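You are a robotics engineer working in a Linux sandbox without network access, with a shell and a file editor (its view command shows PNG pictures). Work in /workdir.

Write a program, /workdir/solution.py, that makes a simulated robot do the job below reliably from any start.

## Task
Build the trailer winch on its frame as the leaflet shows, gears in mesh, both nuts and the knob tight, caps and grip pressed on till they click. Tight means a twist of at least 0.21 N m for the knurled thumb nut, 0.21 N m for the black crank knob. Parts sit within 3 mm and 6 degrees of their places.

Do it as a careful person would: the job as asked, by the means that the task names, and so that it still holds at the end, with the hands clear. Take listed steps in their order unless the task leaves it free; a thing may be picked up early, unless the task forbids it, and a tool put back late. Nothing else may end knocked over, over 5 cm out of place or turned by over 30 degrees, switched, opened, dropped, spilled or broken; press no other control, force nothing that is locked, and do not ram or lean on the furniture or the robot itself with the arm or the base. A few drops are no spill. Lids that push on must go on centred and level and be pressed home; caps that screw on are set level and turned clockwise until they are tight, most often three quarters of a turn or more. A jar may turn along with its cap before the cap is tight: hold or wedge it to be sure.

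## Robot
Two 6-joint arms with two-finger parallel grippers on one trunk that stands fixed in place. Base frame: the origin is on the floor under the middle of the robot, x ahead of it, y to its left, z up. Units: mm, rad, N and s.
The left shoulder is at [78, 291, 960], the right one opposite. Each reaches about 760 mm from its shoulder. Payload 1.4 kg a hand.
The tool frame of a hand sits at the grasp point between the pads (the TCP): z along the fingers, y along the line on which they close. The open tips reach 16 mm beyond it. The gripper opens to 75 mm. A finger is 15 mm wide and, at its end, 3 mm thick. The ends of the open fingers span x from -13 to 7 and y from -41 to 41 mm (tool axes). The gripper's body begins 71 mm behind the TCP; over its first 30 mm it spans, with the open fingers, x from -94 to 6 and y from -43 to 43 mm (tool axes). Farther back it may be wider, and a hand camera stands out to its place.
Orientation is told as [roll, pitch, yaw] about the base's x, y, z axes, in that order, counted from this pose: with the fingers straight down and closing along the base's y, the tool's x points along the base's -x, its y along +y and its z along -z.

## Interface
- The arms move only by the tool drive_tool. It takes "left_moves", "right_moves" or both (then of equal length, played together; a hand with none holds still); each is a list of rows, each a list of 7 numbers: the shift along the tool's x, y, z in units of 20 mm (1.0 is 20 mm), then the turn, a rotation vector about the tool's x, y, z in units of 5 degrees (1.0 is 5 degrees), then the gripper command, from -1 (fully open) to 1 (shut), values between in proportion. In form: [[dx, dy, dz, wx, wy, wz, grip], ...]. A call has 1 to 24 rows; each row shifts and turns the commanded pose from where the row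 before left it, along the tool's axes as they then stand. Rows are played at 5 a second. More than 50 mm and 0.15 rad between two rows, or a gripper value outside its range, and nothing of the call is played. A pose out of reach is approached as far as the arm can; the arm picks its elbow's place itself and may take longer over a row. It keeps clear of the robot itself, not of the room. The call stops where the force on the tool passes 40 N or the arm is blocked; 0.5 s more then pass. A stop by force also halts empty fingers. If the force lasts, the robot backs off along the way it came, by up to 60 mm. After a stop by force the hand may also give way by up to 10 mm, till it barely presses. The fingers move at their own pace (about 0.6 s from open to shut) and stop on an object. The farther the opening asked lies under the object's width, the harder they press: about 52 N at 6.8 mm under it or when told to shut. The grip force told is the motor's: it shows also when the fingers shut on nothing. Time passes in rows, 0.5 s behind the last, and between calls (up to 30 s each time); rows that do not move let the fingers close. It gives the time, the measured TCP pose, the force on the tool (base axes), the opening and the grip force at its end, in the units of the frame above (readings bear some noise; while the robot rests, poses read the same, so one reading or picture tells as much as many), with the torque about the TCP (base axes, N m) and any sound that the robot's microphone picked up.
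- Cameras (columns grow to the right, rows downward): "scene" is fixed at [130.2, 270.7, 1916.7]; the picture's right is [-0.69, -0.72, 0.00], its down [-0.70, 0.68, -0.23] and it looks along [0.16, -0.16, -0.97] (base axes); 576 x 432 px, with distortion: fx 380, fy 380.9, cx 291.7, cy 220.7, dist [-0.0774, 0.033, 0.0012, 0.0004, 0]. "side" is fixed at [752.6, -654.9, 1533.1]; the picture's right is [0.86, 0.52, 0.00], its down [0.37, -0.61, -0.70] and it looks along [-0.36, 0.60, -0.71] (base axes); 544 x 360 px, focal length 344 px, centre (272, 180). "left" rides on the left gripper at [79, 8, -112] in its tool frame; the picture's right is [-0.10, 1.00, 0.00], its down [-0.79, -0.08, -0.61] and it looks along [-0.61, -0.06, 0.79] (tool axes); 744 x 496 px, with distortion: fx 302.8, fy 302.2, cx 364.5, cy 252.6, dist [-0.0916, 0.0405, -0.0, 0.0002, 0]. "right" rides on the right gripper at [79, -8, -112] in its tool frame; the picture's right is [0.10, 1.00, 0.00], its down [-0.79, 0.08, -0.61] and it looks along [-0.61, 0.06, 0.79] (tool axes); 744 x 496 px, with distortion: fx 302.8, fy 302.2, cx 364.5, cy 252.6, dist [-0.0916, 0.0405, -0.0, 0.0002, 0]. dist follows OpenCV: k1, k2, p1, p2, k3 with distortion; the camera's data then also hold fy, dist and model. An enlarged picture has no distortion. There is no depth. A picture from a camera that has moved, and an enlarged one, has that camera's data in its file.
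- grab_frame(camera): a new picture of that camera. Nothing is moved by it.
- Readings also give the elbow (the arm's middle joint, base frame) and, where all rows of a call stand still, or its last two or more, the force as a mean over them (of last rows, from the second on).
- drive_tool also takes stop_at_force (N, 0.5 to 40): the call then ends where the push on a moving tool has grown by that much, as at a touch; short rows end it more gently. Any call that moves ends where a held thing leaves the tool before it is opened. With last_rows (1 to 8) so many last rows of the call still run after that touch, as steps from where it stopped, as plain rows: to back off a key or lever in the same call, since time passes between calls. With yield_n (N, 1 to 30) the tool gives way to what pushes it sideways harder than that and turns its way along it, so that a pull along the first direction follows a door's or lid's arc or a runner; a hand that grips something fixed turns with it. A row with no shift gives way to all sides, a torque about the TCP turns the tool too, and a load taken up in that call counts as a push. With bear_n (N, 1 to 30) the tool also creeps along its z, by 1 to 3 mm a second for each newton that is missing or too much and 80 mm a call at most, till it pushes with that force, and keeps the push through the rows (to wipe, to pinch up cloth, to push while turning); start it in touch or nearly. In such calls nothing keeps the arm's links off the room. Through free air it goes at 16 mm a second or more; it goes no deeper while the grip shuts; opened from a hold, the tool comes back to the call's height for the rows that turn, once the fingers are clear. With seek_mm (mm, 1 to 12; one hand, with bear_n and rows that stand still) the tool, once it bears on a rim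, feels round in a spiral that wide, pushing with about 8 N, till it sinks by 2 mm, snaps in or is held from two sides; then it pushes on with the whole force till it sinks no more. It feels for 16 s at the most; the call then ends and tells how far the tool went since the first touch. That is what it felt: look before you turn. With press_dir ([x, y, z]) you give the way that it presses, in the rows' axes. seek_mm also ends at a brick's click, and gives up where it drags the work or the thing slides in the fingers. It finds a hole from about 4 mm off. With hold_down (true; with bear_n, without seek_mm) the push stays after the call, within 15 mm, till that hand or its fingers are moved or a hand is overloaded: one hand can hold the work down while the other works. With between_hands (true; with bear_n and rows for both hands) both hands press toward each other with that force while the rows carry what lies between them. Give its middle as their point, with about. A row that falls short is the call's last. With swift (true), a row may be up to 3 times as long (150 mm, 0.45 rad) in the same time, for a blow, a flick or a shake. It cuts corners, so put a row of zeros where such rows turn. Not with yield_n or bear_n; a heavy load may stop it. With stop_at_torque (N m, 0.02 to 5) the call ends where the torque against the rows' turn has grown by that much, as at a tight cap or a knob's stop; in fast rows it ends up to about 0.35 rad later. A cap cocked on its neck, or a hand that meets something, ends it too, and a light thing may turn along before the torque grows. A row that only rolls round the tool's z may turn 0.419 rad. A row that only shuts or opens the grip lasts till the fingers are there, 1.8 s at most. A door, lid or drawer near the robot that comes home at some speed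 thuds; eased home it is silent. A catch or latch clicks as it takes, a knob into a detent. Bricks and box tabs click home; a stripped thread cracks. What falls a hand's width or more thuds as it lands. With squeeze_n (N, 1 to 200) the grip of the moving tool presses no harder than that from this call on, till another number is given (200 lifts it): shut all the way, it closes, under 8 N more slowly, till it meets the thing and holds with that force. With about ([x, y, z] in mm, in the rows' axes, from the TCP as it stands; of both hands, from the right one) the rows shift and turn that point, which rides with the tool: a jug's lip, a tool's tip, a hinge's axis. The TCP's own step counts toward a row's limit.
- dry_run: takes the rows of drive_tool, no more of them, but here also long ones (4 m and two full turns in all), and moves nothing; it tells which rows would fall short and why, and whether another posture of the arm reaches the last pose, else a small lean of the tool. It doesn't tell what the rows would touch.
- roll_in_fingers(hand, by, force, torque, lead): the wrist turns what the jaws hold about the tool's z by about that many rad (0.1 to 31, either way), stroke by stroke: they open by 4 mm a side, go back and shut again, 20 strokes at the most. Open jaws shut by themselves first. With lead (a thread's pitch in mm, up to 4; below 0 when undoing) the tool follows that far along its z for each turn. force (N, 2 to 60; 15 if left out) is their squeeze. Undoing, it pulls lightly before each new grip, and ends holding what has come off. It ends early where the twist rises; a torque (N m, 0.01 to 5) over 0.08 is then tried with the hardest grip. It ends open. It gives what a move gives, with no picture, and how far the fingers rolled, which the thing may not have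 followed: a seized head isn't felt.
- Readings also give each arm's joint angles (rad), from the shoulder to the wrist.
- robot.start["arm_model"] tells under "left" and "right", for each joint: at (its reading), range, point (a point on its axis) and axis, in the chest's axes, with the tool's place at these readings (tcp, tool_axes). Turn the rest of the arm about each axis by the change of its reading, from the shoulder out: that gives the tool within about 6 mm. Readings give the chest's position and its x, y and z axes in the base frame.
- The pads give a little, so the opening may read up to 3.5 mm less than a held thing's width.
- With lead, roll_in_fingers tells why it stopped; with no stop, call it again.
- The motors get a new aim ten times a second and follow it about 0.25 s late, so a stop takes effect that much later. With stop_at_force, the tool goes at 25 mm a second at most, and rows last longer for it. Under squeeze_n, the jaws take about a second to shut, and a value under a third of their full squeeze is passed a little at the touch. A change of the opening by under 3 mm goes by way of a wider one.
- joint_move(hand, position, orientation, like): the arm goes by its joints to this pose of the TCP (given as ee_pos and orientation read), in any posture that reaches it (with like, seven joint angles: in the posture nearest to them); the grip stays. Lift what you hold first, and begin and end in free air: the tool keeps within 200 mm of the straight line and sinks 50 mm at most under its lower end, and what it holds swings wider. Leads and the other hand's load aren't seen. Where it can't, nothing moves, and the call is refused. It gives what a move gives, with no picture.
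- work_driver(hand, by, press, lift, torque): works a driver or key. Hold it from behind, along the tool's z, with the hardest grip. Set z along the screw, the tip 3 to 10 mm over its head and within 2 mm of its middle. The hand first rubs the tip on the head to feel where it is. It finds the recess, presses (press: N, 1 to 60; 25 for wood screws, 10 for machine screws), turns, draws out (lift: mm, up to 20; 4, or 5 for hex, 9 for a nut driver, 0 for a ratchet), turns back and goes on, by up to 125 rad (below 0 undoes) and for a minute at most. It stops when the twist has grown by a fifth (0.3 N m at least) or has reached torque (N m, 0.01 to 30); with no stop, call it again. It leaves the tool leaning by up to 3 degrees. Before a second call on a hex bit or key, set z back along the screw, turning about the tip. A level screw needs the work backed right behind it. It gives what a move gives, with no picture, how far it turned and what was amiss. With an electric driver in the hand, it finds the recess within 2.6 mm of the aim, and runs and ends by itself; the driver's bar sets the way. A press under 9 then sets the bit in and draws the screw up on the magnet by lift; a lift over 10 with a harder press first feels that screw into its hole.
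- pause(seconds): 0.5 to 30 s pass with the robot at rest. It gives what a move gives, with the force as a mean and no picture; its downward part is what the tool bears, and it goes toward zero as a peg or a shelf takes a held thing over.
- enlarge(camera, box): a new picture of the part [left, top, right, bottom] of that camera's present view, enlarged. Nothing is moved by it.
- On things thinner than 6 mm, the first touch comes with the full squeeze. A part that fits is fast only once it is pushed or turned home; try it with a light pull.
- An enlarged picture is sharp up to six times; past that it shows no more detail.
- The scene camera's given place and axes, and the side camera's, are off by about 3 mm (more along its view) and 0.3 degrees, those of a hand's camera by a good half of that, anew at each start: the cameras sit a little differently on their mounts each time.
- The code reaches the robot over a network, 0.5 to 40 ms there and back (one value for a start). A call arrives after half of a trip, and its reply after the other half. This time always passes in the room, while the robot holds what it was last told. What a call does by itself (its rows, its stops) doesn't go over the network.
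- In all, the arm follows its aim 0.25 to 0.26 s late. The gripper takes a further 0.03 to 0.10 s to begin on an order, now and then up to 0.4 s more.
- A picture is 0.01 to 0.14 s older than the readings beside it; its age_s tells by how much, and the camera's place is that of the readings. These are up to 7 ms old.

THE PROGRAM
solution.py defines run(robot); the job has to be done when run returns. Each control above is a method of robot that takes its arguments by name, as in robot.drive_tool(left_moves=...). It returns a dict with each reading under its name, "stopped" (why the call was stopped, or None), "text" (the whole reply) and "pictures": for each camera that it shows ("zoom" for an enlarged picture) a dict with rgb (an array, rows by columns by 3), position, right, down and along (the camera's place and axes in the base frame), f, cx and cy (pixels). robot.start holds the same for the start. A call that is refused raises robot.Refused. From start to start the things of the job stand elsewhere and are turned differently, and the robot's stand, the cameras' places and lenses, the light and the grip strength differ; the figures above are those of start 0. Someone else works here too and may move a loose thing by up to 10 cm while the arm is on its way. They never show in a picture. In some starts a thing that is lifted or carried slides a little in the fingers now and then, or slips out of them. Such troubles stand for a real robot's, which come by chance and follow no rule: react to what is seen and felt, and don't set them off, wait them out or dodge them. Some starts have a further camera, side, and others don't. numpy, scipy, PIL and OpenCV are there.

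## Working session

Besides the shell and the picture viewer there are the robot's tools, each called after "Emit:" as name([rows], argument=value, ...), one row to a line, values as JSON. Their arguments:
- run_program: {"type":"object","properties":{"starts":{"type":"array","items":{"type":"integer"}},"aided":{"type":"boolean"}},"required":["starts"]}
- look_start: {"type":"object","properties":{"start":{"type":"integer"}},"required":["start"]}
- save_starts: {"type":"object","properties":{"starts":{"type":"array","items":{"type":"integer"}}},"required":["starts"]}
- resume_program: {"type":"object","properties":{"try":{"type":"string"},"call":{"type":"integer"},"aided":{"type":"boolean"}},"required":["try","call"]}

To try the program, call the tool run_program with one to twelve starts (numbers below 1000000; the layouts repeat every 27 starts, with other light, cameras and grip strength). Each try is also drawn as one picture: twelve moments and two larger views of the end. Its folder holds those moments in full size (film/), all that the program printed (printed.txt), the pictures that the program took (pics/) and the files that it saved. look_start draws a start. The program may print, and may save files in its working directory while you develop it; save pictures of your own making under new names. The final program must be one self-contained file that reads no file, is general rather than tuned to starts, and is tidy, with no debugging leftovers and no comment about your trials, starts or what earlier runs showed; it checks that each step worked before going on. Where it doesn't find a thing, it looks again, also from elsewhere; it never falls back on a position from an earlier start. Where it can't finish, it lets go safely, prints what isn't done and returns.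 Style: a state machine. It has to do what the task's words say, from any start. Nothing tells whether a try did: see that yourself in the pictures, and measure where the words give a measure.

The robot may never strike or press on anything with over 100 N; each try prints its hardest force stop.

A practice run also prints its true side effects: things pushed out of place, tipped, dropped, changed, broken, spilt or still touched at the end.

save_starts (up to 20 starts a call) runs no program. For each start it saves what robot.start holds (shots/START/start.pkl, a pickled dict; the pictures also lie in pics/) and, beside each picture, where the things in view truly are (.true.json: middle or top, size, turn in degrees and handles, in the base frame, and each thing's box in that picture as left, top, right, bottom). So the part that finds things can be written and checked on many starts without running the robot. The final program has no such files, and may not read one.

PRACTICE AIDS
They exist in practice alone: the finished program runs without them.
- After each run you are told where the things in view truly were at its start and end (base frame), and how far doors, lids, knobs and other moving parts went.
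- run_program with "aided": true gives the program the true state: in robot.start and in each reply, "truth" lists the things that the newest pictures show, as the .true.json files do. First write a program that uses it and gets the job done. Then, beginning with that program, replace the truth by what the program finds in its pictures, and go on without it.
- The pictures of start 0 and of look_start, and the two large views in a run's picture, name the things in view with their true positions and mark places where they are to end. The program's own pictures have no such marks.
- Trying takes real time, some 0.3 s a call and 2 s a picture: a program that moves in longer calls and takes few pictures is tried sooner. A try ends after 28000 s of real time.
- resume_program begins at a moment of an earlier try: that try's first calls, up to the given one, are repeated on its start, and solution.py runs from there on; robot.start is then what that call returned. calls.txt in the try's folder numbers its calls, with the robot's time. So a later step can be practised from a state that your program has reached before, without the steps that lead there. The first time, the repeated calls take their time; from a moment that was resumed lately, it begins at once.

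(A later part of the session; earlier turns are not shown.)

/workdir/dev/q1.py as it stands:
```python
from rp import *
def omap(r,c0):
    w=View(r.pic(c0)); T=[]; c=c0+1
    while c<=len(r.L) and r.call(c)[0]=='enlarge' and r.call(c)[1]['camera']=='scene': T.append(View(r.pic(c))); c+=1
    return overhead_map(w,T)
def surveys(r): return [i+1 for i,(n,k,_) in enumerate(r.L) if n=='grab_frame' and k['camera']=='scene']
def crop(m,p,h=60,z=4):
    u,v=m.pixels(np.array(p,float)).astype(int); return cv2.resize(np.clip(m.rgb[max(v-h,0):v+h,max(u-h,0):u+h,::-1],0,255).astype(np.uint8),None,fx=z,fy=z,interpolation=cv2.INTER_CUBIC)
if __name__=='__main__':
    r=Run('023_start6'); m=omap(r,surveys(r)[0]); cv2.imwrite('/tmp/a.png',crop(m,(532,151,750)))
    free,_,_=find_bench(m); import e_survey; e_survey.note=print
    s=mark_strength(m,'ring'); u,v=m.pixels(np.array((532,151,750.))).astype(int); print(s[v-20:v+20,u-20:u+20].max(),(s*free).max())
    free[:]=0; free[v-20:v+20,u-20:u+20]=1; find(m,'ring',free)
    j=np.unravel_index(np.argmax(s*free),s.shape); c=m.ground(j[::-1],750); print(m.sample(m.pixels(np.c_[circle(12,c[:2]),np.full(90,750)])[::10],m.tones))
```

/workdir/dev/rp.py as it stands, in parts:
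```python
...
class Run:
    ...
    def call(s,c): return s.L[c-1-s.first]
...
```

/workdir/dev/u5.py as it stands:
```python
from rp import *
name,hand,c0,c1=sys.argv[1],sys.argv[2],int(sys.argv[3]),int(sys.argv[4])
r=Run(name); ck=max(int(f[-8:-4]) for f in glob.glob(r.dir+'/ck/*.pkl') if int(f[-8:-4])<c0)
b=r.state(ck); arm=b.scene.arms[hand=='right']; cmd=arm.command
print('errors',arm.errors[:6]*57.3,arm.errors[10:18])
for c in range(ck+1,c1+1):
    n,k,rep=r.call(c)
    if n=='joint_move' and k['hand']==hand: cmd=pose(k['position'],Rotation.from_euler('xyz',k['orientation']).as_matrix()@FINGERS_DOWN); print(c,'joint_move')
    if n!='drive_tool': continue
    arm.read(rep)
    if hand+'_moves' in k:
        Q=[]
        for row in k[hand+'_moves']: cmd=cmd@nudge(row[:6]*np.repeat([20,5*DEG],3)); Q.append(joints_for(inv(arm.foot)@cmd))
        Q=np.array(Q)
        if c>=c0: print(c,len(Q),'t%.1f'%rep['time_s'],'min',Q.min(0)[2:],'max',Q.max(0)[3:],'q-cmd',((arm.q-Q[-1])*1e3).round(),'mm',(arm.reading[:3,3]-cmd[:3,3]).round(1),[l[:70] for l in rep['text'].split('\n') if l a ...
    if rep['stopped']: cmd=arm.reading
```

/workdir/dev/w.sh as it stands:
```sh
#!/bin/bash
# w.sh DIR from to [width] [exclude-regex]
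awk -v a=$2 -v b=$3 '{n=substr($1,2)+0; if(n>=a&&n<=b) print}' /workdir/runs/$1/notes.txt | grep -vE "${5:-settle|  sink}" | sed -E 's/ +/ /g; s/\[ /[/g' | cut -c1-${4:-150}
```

```bash
cd /workdir; dev/w.sh 028_start26 325 380 170 'settle|route' | tail -50
```

```text
[345 525] fit ['yellow cap'] 49 sup 0.60 odd 1.7 [0.68 0.89 4.04 -0.19 -0.15 -0.48] wide
[345 525] TRUTH yellow cap err [1.92 -6.05 -0.1 ] yaw 0.0 [500.0, 138.0, 794.0] [788.0, 800.0] lean 0.2
[346 525] fit ['frame'] 294 sup 0.51 odd 10.7 [0.03 0.43 -1.33 0.14 0.17 0.08] 
[346 525] fit ['yellow cap'] 78 sup 0.50 odd 2.2 [0.04 -0.19 -0.08 0.94 0.12 -0.04] 
[346 525] fit ['yellow cap'] 78 sup 0.51 odd 0.1 [0.06 -0.23 0.03 1.5 0.07 -0.17] wide
[346 525] TRUTH yellow cap err [3.72 -5.55 0.42] yaw 0.0 [500.0, 138.0, 794.0] [788.0, 800.0] lean 0.2
[346 525] off [0.5 0.64 -5.16 -0.17 0.19 -0.14] sd [0.17 0.19 0.13]
[347 526] lowered [-0.06 1.04 0.49 0.19 -0.08 0.12] [1.2 1.2 0.8] 15.3
[348 527] push 5 0 [-1.05 0.37 -1.24] [-0.6 -1.1 5.2]
[349 529] REPLY stopped in row 4 (right hand): the arm was blocked; the commanded pose is now the measured one
[349 529] MISHAP Stopped('stopped in row 4 (right hand): the arm was blocked; the commanded pose is now the measured one') 
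[349 529] CHECKPOINT recover yellow cap
[354 542] CHECKPOINT fit yellow cap
[359 544] vantage left moves 0.45
[363 553] fit ['frame'] 1267 sup 0.50 odd 9.2 [1.35 0.4 -0.63 0.04 0.14 -0.01] 
[363 553] fit ['yellow cap'] 71 sup 0.54 odd 0.5 [0.05 -0.04 -0.52 -0.56 0.02 -0.15] 
[363 553] fit ['yellow cap'] 71 sup 0.54 odd 0.1 [0.07 -0.04 -0.56 -0.59 -0.08 -0.22] wide
[363 553] TRUTH yellow cap err [4.53 -4.12 0.3 ] yaw 0.0 [500.0, 138.0, 864.0] [858.0, 871.0] lean 0.5
[363 553] off [1.44 2.01 64.71 -0.14 -0.38 0.04] sd [0.27 0.3 0.2 ]
[366 556] fit ['frame'] 538 sup 0.48 odd 4.8 [-0.92 -0.41 0.68 0. -0.07 0.27] 
[366 556] fit ['yellow cap'] 54 sup 0.47 odd 1.7 [-0.45 0.04 -2.09 0.45 -0.05 0.46] 
[366 556] fit ['yellow cap'] 54 sup 0.48 odd 0.6 [-0.47 -0.02 -1.65 1.42 0.11 0.36] wide
[366 556] TRUTH yellow cap err [4.46 -6.82 -0.34] yaw 0.0 [498.0, 138.0, 807.0] [801.0, 813.0] lean 0.2
[367 556] fit ['frame'] 367 sup 0.44 odd 22.4 [-1.43 0.14 -0.76 0.01 0.1 0.12] 
[367 556] fit ['yellow cap'] 83 sup 0.54 odd 2.8 [0.06 -0.18 0.43 1.29 0.19 -0.21] 
[367 556] fit ['yellow cap'] 83 sup 0.55 odd 0.3 [0.08 -0.21 0.58 1.69 0.18 -0.29] wide
[367 556] TRUTH yellow cap err [4.74 -4.85 0.32] yaw 0.0 [498.0, 138.0, 807.0] [801.0, 813.0] lean 0.2
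[367 556] off [-0.47 1.36 7.72 0.06 0.31 0.08] sd [0.17 0.2 0.14]
[368 560] lined up [0.93 0.41 11.88 0.11 -0.21 0.02] [-2.7 -3.2 0. ] 15.3
[369 561] sink 9.8 left 4.0
[370 562] sink 9.8 left 3.8
[371 563] sink 9.8 left 3.4
[371 563] sunk [-0.05 0.18 5.44 -0.16 0.08 0.09] [-2.5 -2. 1.7] 15.3
[372 565] nudged [-1.29 -0.01 1.34 -0.36 0.21 0.18] [0.9 0.4 1.8] 15.3
[374 566] fit ['frame'] 500 sup 0.53 odd 4.1 [0.45 -0.14 0.49 0.09 0.09 0.06] 
[374 566] fit ['yellow cap'] 54 sup 0.56 odd 23.8 [0.78 1.05 2. 0.21 0.78 -0.61] 
[374 566] fit ['yellow cap'] 54 sup 0.56 odd 1.1 [0.85 1.09 2.3 -0.3 -0.26 -0.41] wide
[374 566] fit ['yellow cap'] 53 sup 0.54 odd 0.6 [-0.01 -0. 2.65 -0.12 -0.11 -0.06] 
[374 566] TRUTH yellow cap err [2.47 -5.96 -0.51] yaw 0.0 [500.0, 138.0, 795.0] [788.0, 801.0] lean 1.0
[375 566] fit ['frame'] 297 sup 0.50 odd 8.2 [0.3 -0.39 -1.01 0.21 0.11 0.13] 
[375 566] fit ['yellow cap'] 72 sup 0.46 odd 14.8 [0.21 -1.08 -0.54 -1.52 -0.02 0.13] 
[375 566] fit ['yellow cap'] 72 sup 0.53 odd 0.5 [0.36 -1.28 0.52 0.74 0.12 0.05] wide
[375 566] fit ['yellow cap'] 74 sup 0.52 odd 0.0 [0.01 0. 0.15 0.05 -0.02 -0.03] 
[375 566] TRUTH yellow cap err [3.73 -5.17 0.13] yaw 0.0 [500.0, 138.0, 794.0] [788.0, 801.0] lean 1.7
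[375 566] off [0.44 0.89 -5.47 -1.44 0.9 -0.11] sd [0.77 0.86 0.27]
[376 568] lowered [1.26 0.62 0.67 0.12 0.06 -0.08] [1.2 1.6 1. ] 15.3
[377 569] push 5 0 [-1.01 1.4 -1.55] [0.3 -0.2 5.5]
[378 571] REPLY stopped in row 4 (right hand): the arm was blocked; the commanded pose is now the measured one
[378 571] MISHAP Stopped('stopped in row 4 (right hand): the arm was blocked; the commanded pose is now the measured one') 
[378 571] CHECKPOINT recover yellow cap
```

```bash
cd /workdir/dev; (python3 u5.py 028_start26 right 347 349;  python3 u5.py 028_start26 right 445 447; python3 u5.py 028_start23 right 1176 1179; python3 u5.py 028_start24 right 919 921) | sed -E 's/ +/ /g'; cd ..; grep -E "  push" runs/028_*/notes.txt runs/026_*/notes.txt | sed -E 's/runs.0(..)_start/\1_/; s/.notes.txt//; s/ +/ /g; s/ [0-9]+\] push//' | awk '{print $1,$2,$3,$NF}' | tr -d '[]' | awk -F: '{if($1!=p){printf "\n%s: ",$1;p=$1} printf "%s | ",$2}'
```

```text
errors [ 0.11 -0.45 0.9 -2.78 1.44 -4.71] [-0.99 -7.16 4.55 -0. -0.01 -0.4 -0.54 0.07]
347 2 t526.1 min [ 1.27 0.05 -0.01 0.07] max [ 0.05 -0.01 0.07] q-cmd [ -0. -18. -5. 8. -8. 7.] mm [ 2.8 1.2 11.3] []
348 3 t527.3 min [ 1.28 0.14 -0.02 0.08] max [ 0.14 -0.02 0.08] q-cmd [ 1. -41. -16. -77. 1. -0.] mm [19.8 20.3 39.6] []
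349 4 t529.1 min [ 1.3 0.18 -0.02 0.08] max [ 0.22 -0.02 0.08] q-cmd [ -0. -80. -41. -158. 2. 2.] mm [44.7 44.6 77.6] ['stops so far: 1', 'stopped in row 4 (right hand): the arm was blocked; the commanded pose']
errors [-0. -0.67 1.11 -2.56 1.48 -4.91] [-1.29 -6.08 2.68 -0. -0.01 0.03 -0.42 -0.16]
445 3 t681.1 min [ 0.98 0.47 -0.02 0.08] max [ 0.47 -0.02 0.08] q-cmd [ 2. -39. -23. -55. -1. 2.] mm [17.5 18.8 36. ] ['stops so far: 2']
446 3 t682.3 min [ 1. 0.53 -0.02 0.08] max [ 0.53 -0.02 0.08] q-cmd [ 1. -75. -42. -115. -1. 1.] mm [37.8 38.2 66.6] ['stops so far: 2']
447 3 t683.9 min [ 1.02 0.59 -0.02 0.08] max [ 0.59 -0.02 0.08] q-cmd [ 2. -112. -70. -177. -2. 4.] mm [60.9 61.8 97.2] ['heard: snap', 'stops so far: 3', 'stopped in row 3 (right hand): the arm was blocked; the commanded pose']
errors [ 0.43 -0.87 0.61 0.23 -1.39 -1.45] [ 0.67 -5.26 -1.92 0. -0. 0.37 -0.38 -0.32]
1176 2 t2076.7 min [ 1.13 0.4 0.09 -0.05] max [ 0.4 0.09 -0.05] q-cmd [ -3. 9. -4. 4. -10. -2.] mm [ 1.9 -3.3 -4.5] []
1177 3 t2077.8 min [ 1.14 0.48 0.08 -0.05] max [ 0.48 0.08 -0.05] q-cmd [ -2. -37. -18. -61. 3. -1.] mm [18.3 13.7 33.9] []
1178 3 t2078.9 min [ 1.17 0.54 0.07 -0.05] max [ 0.54 0.07 -0.05] q-cmd [ -2. -53. -81. -83. 7. -1.] mm [38.6 31.4 64.1] []
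1179 3 t2080.5 min [ 1.19 0.6 0.07 -0.05] max [ 0.6 0.07 -0.05] q-cmd [ -1. -95. -99. -161. 15. 1.] mm [62. 52.9 95.4] ['heard: snap', 'stops so far: 1', 'stopped in row 3 (right hand): the arm was blocked; the commanded pose']
errors [ 0.63 -0.29 0.32 4.58 -1.28 2.48] [ 21.09 -11.71 -3.22 0. -0.01 -1.39 -1.12 -0.61]
919 2 t1633.8 min [ 0.86 0.26 -0.03 0. ] max [ 0.26 -0.03 0. ] q-cmd [ 2. 4. -6. 12. -6. -1.] mm [-0.8 -0.7 -1.8] []
920 4 t1635.2 min [ 0.88 0.31 -0.02 0. ] max [ 0.36 -0.02 0. ] q-cmd [ 2. -48. -18. -85. -4. 0.] mm [16.4 19.7 50.9] []
921 4 t1637.0 min [ 0.9 0.4 -0.02 0. ] max [ 0.45 -0.02 0. ] q-cmd [ 2. -88. -48. -177. -5. -2.] mm [39.5 44.2 97.9] ['heard: snap', 'stops so far: 1', 'stopped in row 4 (right hand): the arm was blocked; the commanded pose']

28_17: 363 5 0 5.3 | 364 10 1 10.3 | 866 5 0 3.3 | 867 10 1 9.3 | 
28_19: 388 5 0 4.6 | 389 10 0  | 390 15 1 14.5 | 924 5 0 8.5 | 925 10 0 10.5 | 926 15 1 13.6 | 
28_20: 369 5 0 4.4 | 370 10 0 8.1 | 371 15 1 12.8 | 1217 5 0 4.5 | 1218 10 0 9.2 | 1219 15 1  | 1571 5 1 4.9 | 
28_21: 408 5 0 5.8 | 409 10 1  | 937 5 0 5.6 | 938 10 0  | 939 15 1 12.7 | 
28_23: 479 5 0 3.6 | 480 10 0 8.3 | 481 15 1 14.1 | 1177 5 0 1.4 | 1178 10 0 7.4 | 1210 5 0 6.9 | 1211 10 0 9.5 | 1548 5 0 2.1 | 1549 10 1 10.2 | 
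28_24: 340 5 0 5.5 | 341 10 1 10.2 | 920 5 0 4.3 | 948 5 0 7.2 | 949 10 1 10.4 | 
28_26: 348 5 0 5.2 | 377 5 0 5.5 | 445 5 0 3.7 | 446 10 0 9.2 | 477 5 0 2.7 | 478 10 0 8.5 | 533 5 0 6.2 | 534 10 0 9.7 | 562 5 0 5.2 | 563 10 0 9.2 | 614 5 0 4.1 | 615 10 0 8.6 | 645 5 0 5.6 | 646 10 0 9.5 | 698 5 0 5.5 | 699 10 0 9.8 | 728 5 0  | 729 10 0 9.3 | 
28_5: 342 5 0 3.7 | 343 10 0 9.2 | 344 15 1  | 867 5 0 5.5 | 868 10 1 8.1 | 1186 5 1 5.3 | 
28_7: 363 5 0 5.4 | 364 10 1 8.8 | 898 5 0 6.8 | 899 10 1 11.2 | 
28_8: 340 5 0 4.3 | 341 10 1  | 869 5 0 4.2 | 870 10 1  | 1152 5 1 4.2 | 
26_10: 393 5 0 5.5 | 394 10 1 10.2 | 905 5 0 4.6 | 906 10 0 8.9 | 907 15 1 13.5 | 1256 5 0 2.1 | 1257 10 1 7.8 | 
26_11: 395 5 0 7.1 | 396 10 0 9.9 | 397 15 1 13.1 | 1519 5 0 5.5 | 1520 10 0 9.5 | 1521 15 1 13.7 | 
26_12: 342 5 0 6.5 | 343 10 0  | 344 15 1  | 849 5 0 4.9 | 850 10 0 9.1 | 851 15 1 13.5 | 
26_13: 401 5 0 6.1 | 402 10 1 9.7 | 908 5 0 4.3 | 909 10 0 8.6 | 910 15 1 14.8 | 1166 5 1 4.7 | 
26_14: 432 5 0 5.6 | 433 10 1 10.3 | 958 5 0 5.1 | 959 10 1 10.6 | 1266 5 0 3.4 | 1267 10 1 8.1 | 
26_15: 378 5 0 5.6 | 379 10 0 9.9 | 380 15 1  | 942 5 0 5.3 | 943 10 0 7.9 | 944 15 1 12.5 | 1239 5 1 2.9 | 
26_16: 397 5 0 4.8 | 398 10 0 9.1 | 399 15 1  | 945 5 0 4.4 | 946 10 0 8.9 | 947 15 1 12.5 | 1286 5 1  | 
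26_18: 376 5 0  | 377 10 0 9.3 | 378 15 1 13.1 | 1268 5 0 4.1 | 1269 10 1 10.4 | 
```

```bash
cd /workdir; cat src/j_plans.py
```

```text
from i_routes import *


# ------------------------------------------------------------------- plans

@dataclass(frozen=True)
class Hold:
    """A way to take a part: where the fingertips go, its width there, and the hand's headings."""
    tips: tuple
    width: float
    headings: range = range(0, 360, 15)
    makeshift: bool = False    # it only serves to bring the part nearer


HOLDS = {
    "washer": [Hold((0, 0, -4.5), 32)],
    "drum": [Hold((0, 0, 24), 54)],
    "cheek": [Hold((0, 0, 3.8), 25.7)],
    "shaft": [Hold((0, 0, 80), 14, range(0, 360, 12))],
    "ring": [Hold((0, 0, 2), 35, range(15, 360, 30))],
    "pawl": [Hold((0, 0, 2), 18, range(0, 360, 180)), Hold((-13, 0, 2), 44, range(90, 360, 180))],
    "yellow cap": [Hold((0, 0, 2.5), 16)],
    "tube": [Hold((0, 0, 48), 19)],
    "plate": [Hold((0, 0, -5), 48, range(0, 360, 180))],
    "bush": [Hold((0, 0, 4.5), 28)],
    "nut": [Hold((0, 0, 4), 30)],
    "blue cap": [Hold((0, 0, 3), 23)],
    "crank": [Hold((58, 0, 2), 23, range(0, 360, 180)), Hold((*CRANK_PIN, 20), 10, makeshift=True)],
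    "knob": [Hold((0, 0, 4), 33)],
    "grip": [Hold((0, 0, 42), 27)],
}
TILTS = (-20, -10, 0, 10, 20, 30, 35, 40, 45, 49, 52, 57, 62)
WEIGHTS = dict(drum=4.7, cheek=1.0, shaft=1.7, tube=0.8, plate=2.5, crank=2.6, ring=0.5, nut=0.5)    # N
DRAG_SPOTS = {"crank": [(x, 0, 10) for x in (0, 45, 85)]}
ELBOW_ROOM = 18.0    # how much wider than a part the fingers open to take it


@dataclass(eq=False)
class Grasp:
    arm: Arm
    hold: Hold
    tool: np.ndarray    # the tool's pose on the part

    @property
    def tilt(self):
        return np.pi - lean_of(self.tool)

    @property
    def opening(self):
        return min(self.hold.width + ELBOW_ROOM, FULL_OPENING)


@dataclass
class Move:
    """Take a part with this grasp and bring it to that pose."""
    grasp: Grasp
    target: np.ndarray
    cost: float
    final: bool


def hook_of(axes):
    """The spot on the back of the lower finger that bears on a part's far edge to drag it."""
    return np.array([-1.5, -4.1 * np.sign(axes[2, 1]), 9])


def tool_at(tips, heading, tilt):
    """The tool's pose with its lowest corner at that height and its pads on that upright."""
    axes = tool_axes(heading, tilt)
    offset = axes @ (np.clip(1 + 5 * tilt, -4, 6), 0, 16)
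    offset[2] = min(axes[2] @ (x, 0, 16) for x in (-5, 7))
    return pose(tips - offset, axes)


def grasps_of(scene, thing):
    """All ways to take the thing with the fingers closing level."""
    holds = HOLDS[thing.kind]
    if thing.lying:
        tips = apply(thing.pose, holds[0].tips) - UP * min(holds[0].width / 2 - 2, 8)
        tools = [(holds[0], inv(thing.pose) @ tool_at(tips, bearing(way * thing.pose[:, 2]), tilt * DEG))
                 for way in (1, -1) for tilt in range(-60, 61, 10)]
    else:
        tools = [(hold, tool_at(hold.tips, heading * DEG, tilt * DEG))
                 for hold in holds for heading in hold.headings for tilt in TILTS]
    return [Grasp(arm, hold, tool) for arm in scene.arms for hold, tool in tools]


def strain(arm, *tools):
    """A cost that grows as the joints come near their limits at any of these poses."""
    cost = 0.0
    for tool in tools:
        q = arm.solve(tool)
        if q is None:
            return np.inf
        bend = min(q[2], arm.elbow(tool)) - JOINT_LOW[2]
        near = max(0.0, 1 - leeway(q) / 0.15) ** 2 + max(0.0, 1 - bend / 0.5) ** 2
        cost = max(cost, 3 * near + 0.15 * (q[4] ** 2 + 0.3 * q[5] ** 2))
    return cost


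def room_for(tool, width, things):
    """How clear the gripper is of the bench and the things, but for what is under its very tips."""
    points = apply(tool, gripper_skin(width))
    tips = points[:len(FINGER_SKIN), 2].min()
    points[:-len(PALM_SKIN), 2] = np.maximum(points[:-len(PALM_SKIN), 2], tips + 4)
    return min(clearance(points, things, 15.0), points[-len(PALM_SKIN):, 2].min() - BENCH_Z + 5)


def crowding(room):
    return 8 / room - 8 / 15 if room > 1.5 else np.inf


def neighbours(scene, point, *left_out):
    return [t for t in scene.obstacles(*left_out) if t.shape.distance(apply(inv(t.pose), [point]))[0] < 220]


def drop_height(tool, width, things, depth):
    """How far above its seat a part must be let go to keep the gripper clear; and the room there."""
    heights = np.linspace(depth, 0, int(depth / 9) + 3)
    lowest, least = np.inf, 15.0
    for height in heights:
        room = min(room_for(raised(tool, height), width + spare, things) for spare in (0, 7))
        if room < 3:
            break
        lowest, least = height, min(least, room)
    return lowest, least


def cost_table(poses, grasps, cost):
    """The cost of each grasp at each pose; tool poses that come up again are reckoned once."""
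    known, table = {}, np.zeros((len(poses), len(grasps)))
    tools = np.array(poses)[:, None] @ np.array([grasp.tool for grasp in grasps])
    keys = tools.round(2) + 0.0
    for i, j in np.ndindex(table.shape):
        key = grasps[j].arm, keys[i, j].tobytes()
        if key not in known:
            known[key] = cost(grasps[j], tools[i, j])
        table[i, j] = known[key]
    return table


def free_spots(scene, thing, toward):
    """Poses on the open bench at which to set the thing down on its way to that point."""
    others = scene.obstacles(thing)
    grid = np.mgrid[260:640:20, -460:560:20, BENCH_Z + 5:BENCH_Z + 6].reshape(3, -1).T
    rim = scene.corners.astype(np.float32)
    room = np.min([t.shape.distance(apply(inv(t.pose), grid)) for t in others]
                  + [[cv2.pointPolygonTest(rim, point[:2], True) for point in grid]], 0)
    feet = [min((arm.foot[:2, 3] for arm in scene.arms), key=lambda foot: norm(foot - end[:2]))
            for end in (thing.at, toward)]
    both = [arm.foot[:2, 3] for arm in scene.arms]
    resting = raised(thing.pose, -BENCH_Z) if thing.lying else np.eye(4)
    resting, poses = shifted(resting, -apply(resting, HOLDS[thing.kind][0].tips) * (1, 1, 0)), []
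    merits = [np.minimum(room, 65) - 0.15 * np.maximum(cdist(grid[:, :2], pair).max(1), 400)
              for pair in (feet, both)]
    for merit in merits * 4:
        spot = grid[np.argmax(np.where(room > 30, merit, -np.inf))]
        room[norm(grid - spot) < 65] = 0
        for yaw in np.arange(0, 360, 15) * DEG:
            place = upright(*spot[:2], BENCH_Z, yaw) @ resting
            points = apply(place, part_skin(thing.kind))
            if clearance(points, others, 16) > 15 and all(
                    cv2.pointPolygonTest(rim, point[:2], True) > 15 for point in points[::5]):
                poses.append(place)
    return poses


def hidden_share(points, eye, screens):
    hidden = [t.shape.hides(apply(inv(t.pose), points), apply(inv(t.pose), eye), 0) for t in screens]
    return np.mean(np.any(hidden, 0))


def drawbacks(scene, thing, grasp, shunned):
    """A cost for a grasp from which the thing is hard to see, or that is like one that has failed."""
    tool, rims = thing.pose @ grasp.tool, thing.shape.rims[:, 0]
    screens = [t for t in scene.things if t is not thing and t.shape.height > 25 and norm(t.at - thing.at) < 150]
    hidden = hidden_share(apply(thing.pose, rims[::len(rims) // 25]),
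                          (raised(tool, 20) @ grasp.arm.mount)[:3, 3], screens)
    return 4 * hidden ** 2 + sum(np.exp(-(distance_between(other, tool, 60) / 25) ** 2) for other in shunned)


def taking_cost(scene, thing):
    """A function that gives the cost of taking the thing with a grasp, the tool at a given pose."""
    around = functools.cache(lambda x, y: neighbours(scene, (x, y, BENCH_Z + 30), thing))

    def cost(grasp, tool):
        effort = strain(grasp.arm, tool)
        if effort == np.inf:
            return effort
        things = around(*tool[:2, 3] // 40 * 40 + 20)
        room = min(room_for(raised(tool, h), grasp.opening, things) for h in (0, 30))
        return effort + crowding(room) + 0.7 * grasp.hold.makeshift

    return cost


def plan_move(scene, thing, step, seats, seat_costs, shunned):
    """The best way to bring the thing to one of its seats, or on its way there."""
    grasps = grasps_of(scene, thing)
    tilts = np.array([grasp.tilt for grasp in grasps]) ** 2
    standing, around_seat = taking_cost(scene, thing), neighbours(scene, seats[0][:3, 3], thing)

    def seated(grasp, tool):
        cost = np.inf if grasp.hold.makeshift else strain(grasp.arm, raised(tool, max(step.gates) + 8), tool)
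        if cost == np.inf:
            return cost
        drop, room = drop_height(tool, grasp.hold.width, around_seat, step.depth)
        return cost + drop * step.drop_cost + 0.5 * crowding(room) if drop < step.depth else np.inf

    take = cost_table([thing.pose], grasps, standing)[0]
    for index in np.flatnonzero(take < np.inf):
        take[index] += drawbacks(scene, thing, grasps[index], shunned)
    put = cost_table(seats, grasps, seated) + (2.5 if step.fix else 1) * tilts + np.reshape(seat_costs, (-1, 1))
    seat, best = np.unravel_index(np.argmin(take + put), put.shape)
    move = Move(grasps[best], seats[seat], (take + put).min(), True)
    note("plan", thing.kind, "take %.1f put %.1f direct %.1f" % (take.min(), put.min(), move.cost))
    detour = 2.5
    may_rest = thing.lying or not thing.carrier and thing.kind not in FOOT_HEIGHTS
    if may_rest and move.cost > take.min() + put.min() + detour + 0.5:
        spots = free_spots(scene, thing, seats[0][:3, 3])
        there = cost_table(spots, grasps, standing)
        total = take + 0.5 * tilts + there + (there + put.min(0)).min(1)[:, None] + detour
        spot, best = np.unravel_index(np.argmin(total), total.shape)
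        if total.min() < move.cost:
            move = Move(grasps[best], spots[spot], total.min(), False)
    note("  ->", move.grasp.arm.hand, "tilt %.0f cost %.1f" % (move.grasp.tilt / DEG, move.cost), move.final,
         "heading %.0f %.0f" % tuple(bearing(-(p @ move.grasp.tool)[:, 0]) / DEG for p in (thing.pose, move.target)),
         thing.at, move.target[:3, 3])
    return move


def free_shifts(scene, thing, way):
    """Shifts along the bench, about that way, for which the thing has room; each with a cost."""
    things, body = neighbours(scene, thing.at, thing), apply(thing.pose, part_skin(thing.kind))
    grasps, standing = grasps_of(scene, thing)[::3], taking_cost(scene, thing)
    tilts = np.array([grasp.tilt for grasp in grasps]) ** 2
    needed, shifts = min(4, clearance(body, things) - 1), []
    for turn in np.arange(-60, 61, 20) * DEG:
        steps = np.outer(np.arange(5, 101, 5), rz(way + turn)[:, 0])
        free = list(itertools.takewhile(lambda shift: clearance(body + shift, things, 5.0) > needed, steps))
        for shift in free[:3:-4]:
            there = (cost_table([shifted(thing.pose, shift)], grasps, standing) + 2 * tilts).min()
            shifts.append((min(there, 9 - norm(shift) / 30) + norm(shift) / 200 + 0.5 * turn ** 2, shift))
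    return sorted(shifts, key=lambda option: option[0])


def hooks_on(thing, heading):
    """Poses at which shut fingers reach over a low thing with that heading and lie on its far edge."""
    for top in DRAG_SPOTS.get(thing.kind, [UP * thing.shape.height] * int(thing.shape.height < 20)):
        ray = apply(thing.pose, top) + np.outer(np.arange(0, 22, 0.5), rz(heading)[:, 0])
        for edge in ray[thing.shape.distance(apply(inv(thing.pose), ray - 1.5 * UP)) > 0][:1]:
            for tilt, roll in itertools.product((35, 42, 48, 53, 58, 62), (-90, 90)):
                axes = tool_axes(heading, tilt * DEG) @ rz(roll * DEG)
                yield pose(edge - axes @ hook_of(axes), axes)


def plan_drag(scene, thing):
    """An arm, a pose at which its shut fingers hook the thing, and a shift that draws it nearer."""
    things, best, least = neighbours(scene, thing.at, thing), None, np.inf
    for arm in scene.arms:
        out = bearing(thing.at - arm.foot[:3, 3])
        if thing.lying or all(arm.solve(tool) is None for tool in hooks_on(thing, out)):
            continue
        for (price, shift), slant in itertools.product(free_shifts(scene, thing, out + np.pi), (0, -0.3, 0.3)):
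            for tool in hooks_on(thing, bearing(-shift) + slant):
                cost = price + 2 * abs(slant) + (np.pi - lean_of(tool)) ** 2
                if cost < least:
                    cost += strain(arm, tool, shifted(tool, shift))
                if cost < least:
                    cost += crowding(min(room_for(shifted(tool, shift * k / 4), 0, things) for k in range(5)))
                if cost < least:
                    best, least = (arm, tool, shift), cost
    note("  drag", least, best and (best[0].hand, best[0].solve(best[1]), 180 - lean_of(best[1]) / DEG, best[2]))
    return best


def vantage(scene, arm, points, screens, keep_off, other_eye=None):
    """A way to where the arm sees these points well, across the other eye's line."""
    centre = points.mean(0)
    things = scene.obstacles()
    screens = [t for t in screens if norm(t.at - centre) < 260]
    cloud = gripper_skin(FULL_OPENING)[::4]

    def promise(q):
        sight = centre - (arm.frames(q)[-1] @ arm.mount)[:3, 3]
        across = 1 if other_eye is None else norm(np.cross(unit(sight), unit(centre - other_eye)))
        return across / (norm(sight) + 150)

    def share(q):
        frames = arm.frames(q)
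        camera, gripper = frames[-1] @ arm.mount, apply(frames[-1], cloud)
        if (gap_between(swept(arm, [q]), keep_off) < ARMS_APART + 10 or gripper[:, 2].min() < BENCH_Z + 35
                or clearance(gripper, things) < 25
                or not arm.lens.inside(arm.lens.lens(apply(inv(camera), centre)), 40)):
            return 0.0
        return (1 - hidden_share(points, camera[:3, 3], screens + arm.gripper(frames[-1], FULL_OPENING)[:2])) ** 2

    options, straight = [], bearing(centre - arm.foot[:3, 3])
    for turn, dip, distance, off_axis in itertools.product(
            np.arange(-75, 76, 15) * DEG, np.array([15, 27, 42]) * DEG,
            (190, 240, 300, 370, 450, 550), np.array([15, 45]) * DEG):
        axes = tool_axes(straight + turn, np.pi / 2 - dip - off_axis)
        eye = centre - distance * (rz(straight + turn) @ ry(dip))[:, 0]
        options.append(arm.solve(pose(eye - axes @ arm.mount[:3, 3], axes), EASY_ELBOW + 0.1))
    best, merit = None, 1.25 * promise(arm.q) * share(arm.q)
    for q in sorted((q for q in options if q is not None and leeway(q) > 0.12), key=promise, reverse=True):
        if promise(q) <= merit:
            break
        value = promise(q) * share(q)
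        if value > 1.03 * merit:
            path = plan_route(scene, arm, q)
            if gap_between(swept(arm, path), partner_balls(arm)) > ARMS_APART and arm.allows(path):
                best, merit = path, value
    note("  vantage", arm.hand, "moves" if best is not None else "stays", "%.2f" % (merit * 400))
    return best
```

```bash
cd /workdir; dev/w.sh 028_start22 80 134 170 'settle|route|fit |TRUTH' | head -42; cd dev; python3 - <<'E'
from q1 import *
r=Run('028_start22'); S=surveys(r); print(S); m=omap(r,S[1]); a=crop(m,(599,159,760),130,3)
r=Run('028_start19'); S=surveys(r); print(S); m=omap(r,S[-1]); b=crop(m,(362,63,760),130,3)
cv2.imwrite('/workdir/view/u9a.png',np.hstack([a,b]))
E
```

```text
[85 154] sink 5.5 left 2.3
[86 155] sink 5.5 left -0.3
[86 155] take err [0.02 0.22 0.3 ]
[87 157] width 53.7 of 54 [-0.36 0.21 -0.01]
[91 165] REPLY heard: thud stopped in row 16 (left hand): the held thing left the tool; the commanded pose is now the measured one
[91 165] MISHAP Lost('the drum has slipped out') 
[91 165] CHECKPOINT recover drum
[94 169] CHECKPOINT survey drum
[112 183] find plate [0.67]
[112 183] find drum [0. 0. 0. 0. 0.]
[112 183] find cheek [0.52]
[112 183] find block [0.5 0.03 0.07 0.09 0.04]
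[112 183] find washer [0.6]
[112 183] find knob [0.56]
[112 183] find pawl [0.65]
[112 183] find bush [0.65 0.3 0.27]
[112 183] find nut [0.58 0.56 0.18]
[112 183] find tube [0.47 0.4 ]
[112 183] find crank [0.63 0.19]
[112 183] find ring [0.33]
[112 183] find blue cap [0.66]
[112 183] find yellow cap [0.63]
[112 183] find grip [0.38 0.14]
[112 183] find drum [0. 0. 0. 0. 0.]
[112 183] find drum [0. 0. 0. 0. 0.]
[112 183] missing ['drum']
[112 183] CHECKPOINT choose drum
[112 183] CHECKPOINT search drum
[116 200] find drum [0. 0. 0. 0. 0.]
[116 200] find drum [0. 0. 0. 0. 0.]
[119 204] find drum [0. 0. 0. 0. 0.]
[119 204] find drum [0. 0. 0. 0. 0.]
[122 210] find drum [0. 0. 0. 0. 0.]
[122 210] find drum [0. 0. 0. 0. 0.]
[127 222] find drum [0. 0. 0. 0. 0.]
[127 222] find drum [0. 0. 0. 0. 0.]
[130 227] find drum [0. 0. 0. 0. 0.]
[130 227] find drum [0. -0. 0. 0. 0.]
[133 233] find drum [0. 0. 0. 0. 0.]
[133 233] find drum [0. 0. 0. 0. 0.]
[133 233] MISHAP Lost('the drum is nowhere to be seen') 
[133 233] CHECKPOINT recover drum
[3, 99, 137, 175, 213, 251, 289, 327, 366, 404]
[3, 116, 946, 1010, 1042, 1077, 1109, 1141, 1176, 1212]
```

View /workdir/view/u9a.png

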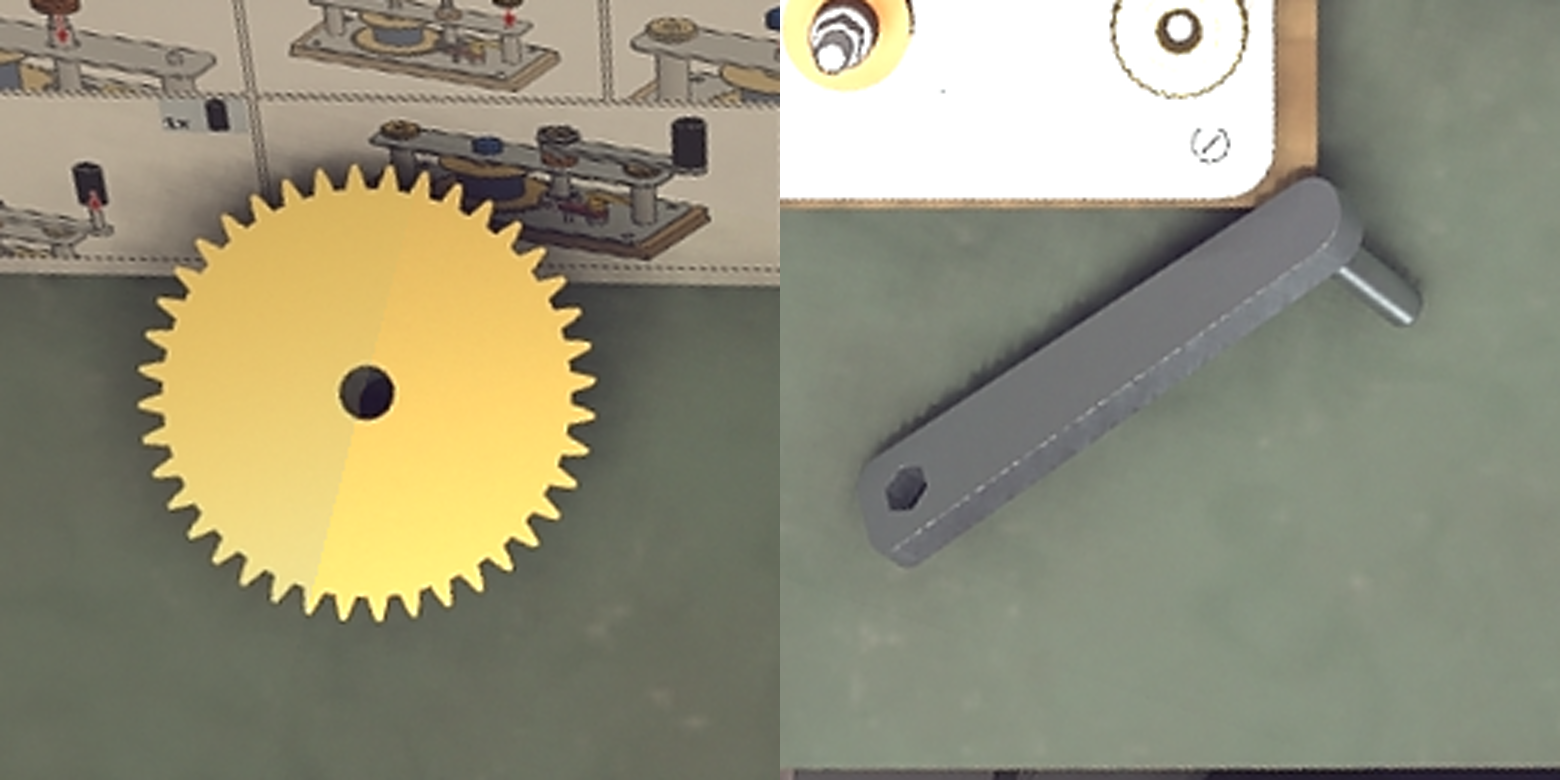

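```bash
cd /workdir; dev/w.sh 028_start19 962 1002 170 'settle|route|fit |sink' | tail -42; echo; dev/w.sh 028_start24 462 535 170 'settle|route|fit |sink|find' | grep -v "TRUTH shaft" | tail -60
```

```text
[965 1711] TRUTH crank err [-5.58 5.57 -0.06] yaw 0.4 [431.0, -159.0, 765.0] [740.0, 790.0] lean 0.0
[965 1711] CHECKPOINT fetch crank
[965 1711] plan crank take 0.0 put 0.2 direct 0.5
[965 1711] -> left tilt 30 cost 0.5 True heading -51 -98 [389.91 -110.13 739.93] [465.49 132.51 858.14]
[965 1711] make way right 10 of 22
[971 1729] TRUTH crank err [-5.57 5.61 -0.09] yaw 0.4 [431.0, -159.0, 765.0] [740.0, 790.0] lean 0.0
[974 1732] TRUTH crank err [-5.29 5.7 -0.08] yaw 0.5 [431.0, -159.0, 765.0] [740.0, 790.0] lean 0.0
[977 1738] take err [-0.09 -0.73 1.54]
[978 1739] width 21.6 of 23 [-0.6 -1.21 0.95]
[981 1742] TRUTH crank err [-4.52 4.64 1.71] yaw 0.7 [429.0, -158.0, 781.0] [755.0, 807.0] lean 0.6
[983 1748] vantage right moves 0.56
[987 1755] TRUTH crank err [-3.94 5.49 0.23] yaw 0.6 [460.0, 71.0, 913.0] [886.0, 939.0] lean 0.6
[987 1755] TRUTH shaft err [-4.71 5.01 0.2 ] yaw 0.8 [470.0, 127.0, 813.0] [748.0, 879.0] lean 0.3
[987 1755] off [0.66 -1.22 9.99 -0.56 0.25 -0.24] sd [0.44 0.3 0.5 ]
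[990 1759] TRUTH crank err [-4.37 5.15 0.58] yaw 0.7 [462.0, 73.0, 907.0] [881.0, 934.0] lean 1.0
[990 1759] TRUTH shaft err [-4.69 4.99 0.18] yaw 0.7 [470.0, 127.0, 813.0] [748.0, 879.0] lean 0.3
[991 1759] TRUTH crank err [-4.35 4.86 0.77] yaw 0.8 [462.0, 73.0, 907.0] [881.0, 934.0] lean 0.8
[991 1759] TRUTH shaft err [-4.77 4.87 0.19] yaw 0.7 [470.0, 127.0, 813.0] [748.0, 879.0] lean 0.2
[991 1759] off [-1.42 -0.01 5.19 -0.52 0.86 0.05] sd [0.23 0.2 0.25]
[994 1768] REPLY heard: thud stopped in row 5 (left hand): the held thing left the tool; the commanded pose is now the measured one
[994 1768] MISHAP Lost('the crank has slipped out') 
[994 1768] CHECKPOINT recover crank
[995 1769] REPLY heard: thud
[997 1772] CHECKPOINT inspect crank
[1000 1774] TRUTH crank err [94.93 13.79 133.43] yaw -44.6 [362.0, 63.0, 750.0] [713.0, 787.0] lean 0.2
[1001 1774] TRUTH crank err [94.93 13.79 133.43] yaw -44.6 [362.0, 63.0, 750.0] [713.0, 787.0] lean 0.2
[1001 1774] CHECK crank[np.False_, np.False_] [0. 0. 0. -0. -0. -0.3] [-1.6 0.4 -0.8] 14.3
[1002 1774] MISHAP Lost('the crank is not in its place') 
[1002 1774] CHECKPOINT recover crank

[464 719] TRUTH bush err [0.82 -11.56 0.36] yaw 0.0 [351.0, 574.0, 746.0] [740.0, 753.0] lean 0.0
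[468 726] take err [-0.74 -1.47 -0.66]
[469 728] width 26.7 of 28 [-0.75 -1.34 -1.08]
[472 731] TRUTH bush err [2.08 -11.17 0.84] yaw 0.0 [351.0, 572.0, 770.0] [764.0, 777.0] lean 0.2
[473 734] REPLY stopped in row 9 (left hand): the held thing left the tool; the commanded pose is now the measured one
[473 734] MISHAP Lost('the bush has slipped out') 
[473 734] CHECKPOINT recover bush
[475 736] CHECKPOINT survey bush
[492 748] lying bush [327.18 517.08 754. ] 0.0035224436697889683 0.11906011748530526
[492 748] lying bush [339.82 517.04 754. ] 0.0034104967378133424 0.1416500527570371
[492 748] missing []
[492 748] CHECKPOINT choose bush
[492 748] CHECKPOINT examine bush
[493 748] vantage left moves 1.18
[497 763] TRUTH bush err [1.76 -13.49 -3.23] yaw 0.0 [384.0, 512.0, 746.0] [740.0, 753.0] lean 0.0
[497 763] CHECKPOINT fetch bush
[497 763] plan bush take 0.0 put 0.7 direct 0.7
[497 763] -> left tilt 20 cost 0.7 True heading 30 -30 [385.76 498.51 736.47] [520.14 116.37 834.46]
[500 772] TRUTH bush err [1.32 -12.48 -2.5 ] yaw 0.0 [384.0, 512.0, 746.0] [740.0, 753.0] lean 0.0
[503 775] TRUTH bush err [-0.26 -10.7 -2.82] yaw 0.0 [384.0, 512.0, 746.0] [740.0, 753.0] lean 0.1
[506 781] take err [0.21 -0.93 0.08]
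[507 783] width 27.2 of 28 [-0.06 -0.81 -0.14]
[510 786] TRUTH bush err [1.3 -11.84 -2.53] yaw 0.0 [382.0, 512.0, 770.0] [764.0, 777.0] lean 0.3
[513 792] vantage right moves 0.52
[518 803] TRUTH bush err [0.49 -10.66 -3.12] yaw 0.0 [516.0, 125.0, 904.0] [898.0, 911.0] lean 0.5
[518 803] off [-0.06 -4.19 15.85 -0.39 0.26 -0.37] sd [0.53 0.32 0.5 ]
[521 806] TRUTH bush err [1.14 -8.85 -3.81] yaw 0.0 [517.0, 127.0, 893.0] [887.0, 900.0] lean 0.3
[522 806] TRUTH bush err [0.94 -8.57 -3.95] yaw 0.0 [517.0, 127.0, 893.0] [886.0, 900.0] lean 0.4
[522 806] off [-0.54 -2.32 4.06 0.48 1.22 0.73] sd [0.32 0.24 0.21]
[525 815] lined up [0.42 0.78 47.88 0.55 -0.52 -0.06] [2.4 -0.7 0. ] 27.2
[527 817] sunk [-0.37 0.09 41.41 -0.05 0.14 -0.13] [0.3 0.5 0.7] 27.2
[528 819] nudged [-5.18 -5.34 32.28 -1.13 1.4 0.09] [1.2 0. 0. ] 27.2
[530 820] TRUTH bush err [0.08 -10.84 -4.06] yaw 0.0 [513.0, 132.0, 877.0] [870.0, 884.0] lean 1.8
[531 820] TRUTH bush err [-0.17 -10.83 -3.95] yaw 0.0 [513.0, 132.0, 877.0] [870.0, 884.0] lean 1.7
[531 820] off [-3.31 -2.23 -11.65 -2.86 2.48 4.19] sd [0.2 0.22 0.17]
[534 824] TRUTH bush err [0.54 -10.58 -3.93] yaw 0.0 [514.0, 131.0, 898.0] [890.0, 905.0] lean 2.1
[534 824] off [-6.22 -2.84 9.09 0.95 -2. -3.09] sd [0.36 0.28 0.27]
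```

```bash
cd /workdir; grep -E "slipped out" runs/0[12]*/notes.txt | sed 's/runs.//; s/.notes.txt//' | cut -c1-100
```

```text
024_start0:[57 95] MISHAP Lost('the tube has slipped out') 
024_start0:[164 265] MISHAP Lost('the grip has slipped out') 
024_start0:[233 374] MISHAP Lost('the shaft has slipped out') 
024_start2:[55 94] MISHAP Lost('the washer has slipped out') 
024_start2:[143 226] MISHAP Lost('the pawl has slipped out') 
024_start2:[287 438] MISHAP Lost('the plate has slipped out') 
026_start14:[71 117] MISHAP Lost('the washer has slipped out') 
026_start14:[92 149] MISHAP Lost('the drum has slipped out') 
028_start19:[994 1768] MISHAP Lost('the crank has slipped out') 
028_start21:[91 154] MISHAP Lost('the drum has slipped out') 
028_start22:[91 165] MISHAP Lost('the drum has slipped out') 
028_start24:[473 734] MISHAP Lost('the bush has slipped out') 
```

```bash
cd /workdir; dev/w.sh 028_start24 534 560 150 'settle|route|fit |sink' | head -30; cd dev; cat > u10.py <<'E'
from rp import *
r=Run(sys.argv[1]); last=None
for c in range(int(sys.argv[2]),min(int(sys.argv[3]),len(r.L))+1):
    T=r.call(c)[2].get('truth') or []
    now=[(g['name'][-5:],*map(int,g['centre']),int(g['yaw']),*map(int,g['foot_top_z'])) for g in T if any(k in g['name'] for k in sys.argv[4:])]
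    if now and now!=last: print(c,now); last=now
E
python3 u10.py 028_start19 930 1012 knob; grep -E "held thing left" ../runs/0[12]*/notes.txt | grep REPLY | sed 's/...runs.//; s/.notes.txt//' | cut -c1-80; cd ..; ls runs/028_start24/ov | awk '$1>"0495" && $1<"0556"' | tr '\n' ' '
```

```text
[534 824] TRUTH bush err [0.54 -10.58 -3.93] yaw 0.0 [514.0, 131.0, 898.0] [890.0, 905.0] lean 2.1
[534 824] TRUTH shaft err [0.22 -10.45 0.66] yaw 0.0 [520.0, 127.0, 813.0] [748.0, 879.0] lean 0.2
[534 824] off [-6.22 -2.84 9.09 0.95 -2. -3.09] sd [0.36 0.28 0.27]
[537 827] TRUTH bush err [-0.28 -10.66 -3.4 ] yaw 0.0 [522.0, 125.0, 900.0] [894.0, 907.0] lean 0.8
[537 827] TRUTH shaft err [0.17 -10.48 0.59] yaw -1.3 [520.0, 127.0, 813.0] [748.0, 879.0] lean 0.3
[538 827] TRUTH bush err [0.03 -10.59 -3.1 ] yaw 0.0 [522.0, 125.0, 900.0] [894.0, 907.0] lean 0.8
[538 827] TRUTH shaft err [0.17 -10.44 0.58] yaw -1.2 [520.0, 127.0, 813.0] [748.0, 879.0] lean 0.2
[538 827] off [2.53 0.88 12.03 0.56 -0.69 1.14] sd [0.2 0.2 0.16]
[541 836] lined up [1.09 0.37 51.54 0.63 -0.65 0.07] [0.8 -0.1 0.1] 27.2
[542 837] sunk [-0.25 -0.65 40.82 -0.28 0.28 0.15] [0.1 0.6 0.5] 27.2
[544 838] TRUTH bush err [0.42 -9.86 -4.05] yaw 0.0 [519.0, 126.0, 885.0] [878.0, 891.0] lean 0.5
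[544 838] TRUTH shaft err [0.17 -10.47 0.52] yaw -1.7 [520.0, 127.0, 813.0] [748.0, 879.0] lean 0.3
[545 838] TRUTH bush err [-0.01 -10.02 -4.01] yaw 0.0 [519.0, 126.0, 885.0] [878.0, 891.0] lean 0.5
[545 838] TRUTH shaft err [0.21 -10.37 0.49] yaw -1.6 [520.0, 127.0, 813.0] [748.0, 879.0] lean 0.3
[545 838] off [-0.29 -1.28 -3.8 -0.24 0.26 0.53] sd [0.16 0.16 0.15]
[546 840] lowered [-0.81 -1.09 29.8 -0.4 0.01 0.14] [0. -1.1 1.1] 27.2
[547 842] lowered [-0.95 0.8 10.93 0.06 0.13 0.03] [0.2 -1.2 0.9] 27.2
[547 842] drop 0.0
[548 843] lowered [1.02 -1.56 0.35 -0.07 -0.07 -0.28] [1.2 0.4 2.3] 27.2
[550 846] CHECKPOINT inspect bush
[552 847] TRUTH bush err [0.09 -10.99 -2.92] yaw 0.0 [520.0, 127.0, 844.0] [838.0, 851.0] lean 0.4
[553 847] TRUTH bush err [0.06 -10.98 -3.06] yaw 0.0 [520.0, 127.0, 844.0] [838.0, 851.0] lean 0.3
[553 847] CHECK bush[np.True_, np.True_] [0.33 -0.32 0.44 0.09 -0.05 -0.02] [-0.6 0.1 -1. ] 36.6
[553 847] CHECKPOINT tick_off bush
[553 847] CHECKPOINT choose nut
[553 847] CHECKPOINT fetch nut
[553 847] plan nut take 0.0 put 0.3 direct 0.3
[553 847] -> left tilt 10 cost 0.3 True heading -46 -0 [406.98 28.35 740. ] [520.46 254.27 838.09]
[553 847] make way right 5 of 28
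[558 860] TRUTH nut err [0.31 -9.32 0.02] yaw 0.0 [407.0, 39.0, 747.0] [740.0, 754.0] lean 0.0
930 [(' knob', 352, 130, 748, 180, 740, 756)]
994 [(' knob', 217, 63, 625, 47, 614, 637)]
995 [(' knob', 639, 26, 17, 167, 0, 35)]
996 [(' knob', 933, -75, 8, -55, 0, 16)]
019_start2:[317 584]   REPLY stopped in row 19 (right hand): the held thing left
019_start2:[318 585]   REPLY stopped in row 1 (right hand): the held thing left 
022_start18:[174 282]   REPLY stopped in row 8 (left hand): the held thing left 
022_start2:[1095 1464]   REPLY stopped in row 12 (left hand): the held thing lef
022_start2:[1155 1538]   REPLY stopped in row 12 (left hand): the held thing lef
022_start2:[1190 1585]   REPLY stopped in row 12 (left hand): the held thing lef
023_start14:[89 144]   REPLY stopped in row 11 (left hand): the held thing left 
023_start14:[809 1350]   REPLY stopped in row 1 (left hand): the held thing left
023_start19:[341 517]   REPLY stopped in row 13 (right hand): the held thing lef
023_start25:[278 439]   REPLY stopped in row 7 (left hand): the held thing left 
023_start25:[499 758]   REPLY stopped in row 4 (left hand): the held thing left 
023_start25:[803 1408]   REPLY stopped in row 6 (left hand): the held thing left
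023_start25:[1014 1756]   REPLY stopped in row 19 (right hand): the held thing l
026_start14:[92 149]   REPLY stopped in row 9 (left hand): the held thing left t
028_start19:[994 1768]   REPLY heard: thud stopped in row 5 (left hand): the hel
028_start21:[91 154]   REPLY stopped in row 6 (left hand): the held thing left t
028_start21:[865 1571]   REPLY stopped in row 2 (right hand): the held thing lef
028_start22:[91 165]   REPLY heard: thud stopped in row 16 (left hand): the held
028_start24:[473 734]   REPLY stopped in row 9 (left hand): the held thing left 
0497_bush.jpg 0500_bush.jpg 0503_bush.jpg 0510_bush.jpg 0518_bush.jpg 0521_bush.jpg 0522_bush.jpg 0530_bush.jpg 0531_bush.jpg 0534_bush.jpg 0537_bush.jpg 0538_bush.jpg 0544_bush.jpg 0545_bush.jpg 0552_bush.jpg 0553_bush.jpg 
```

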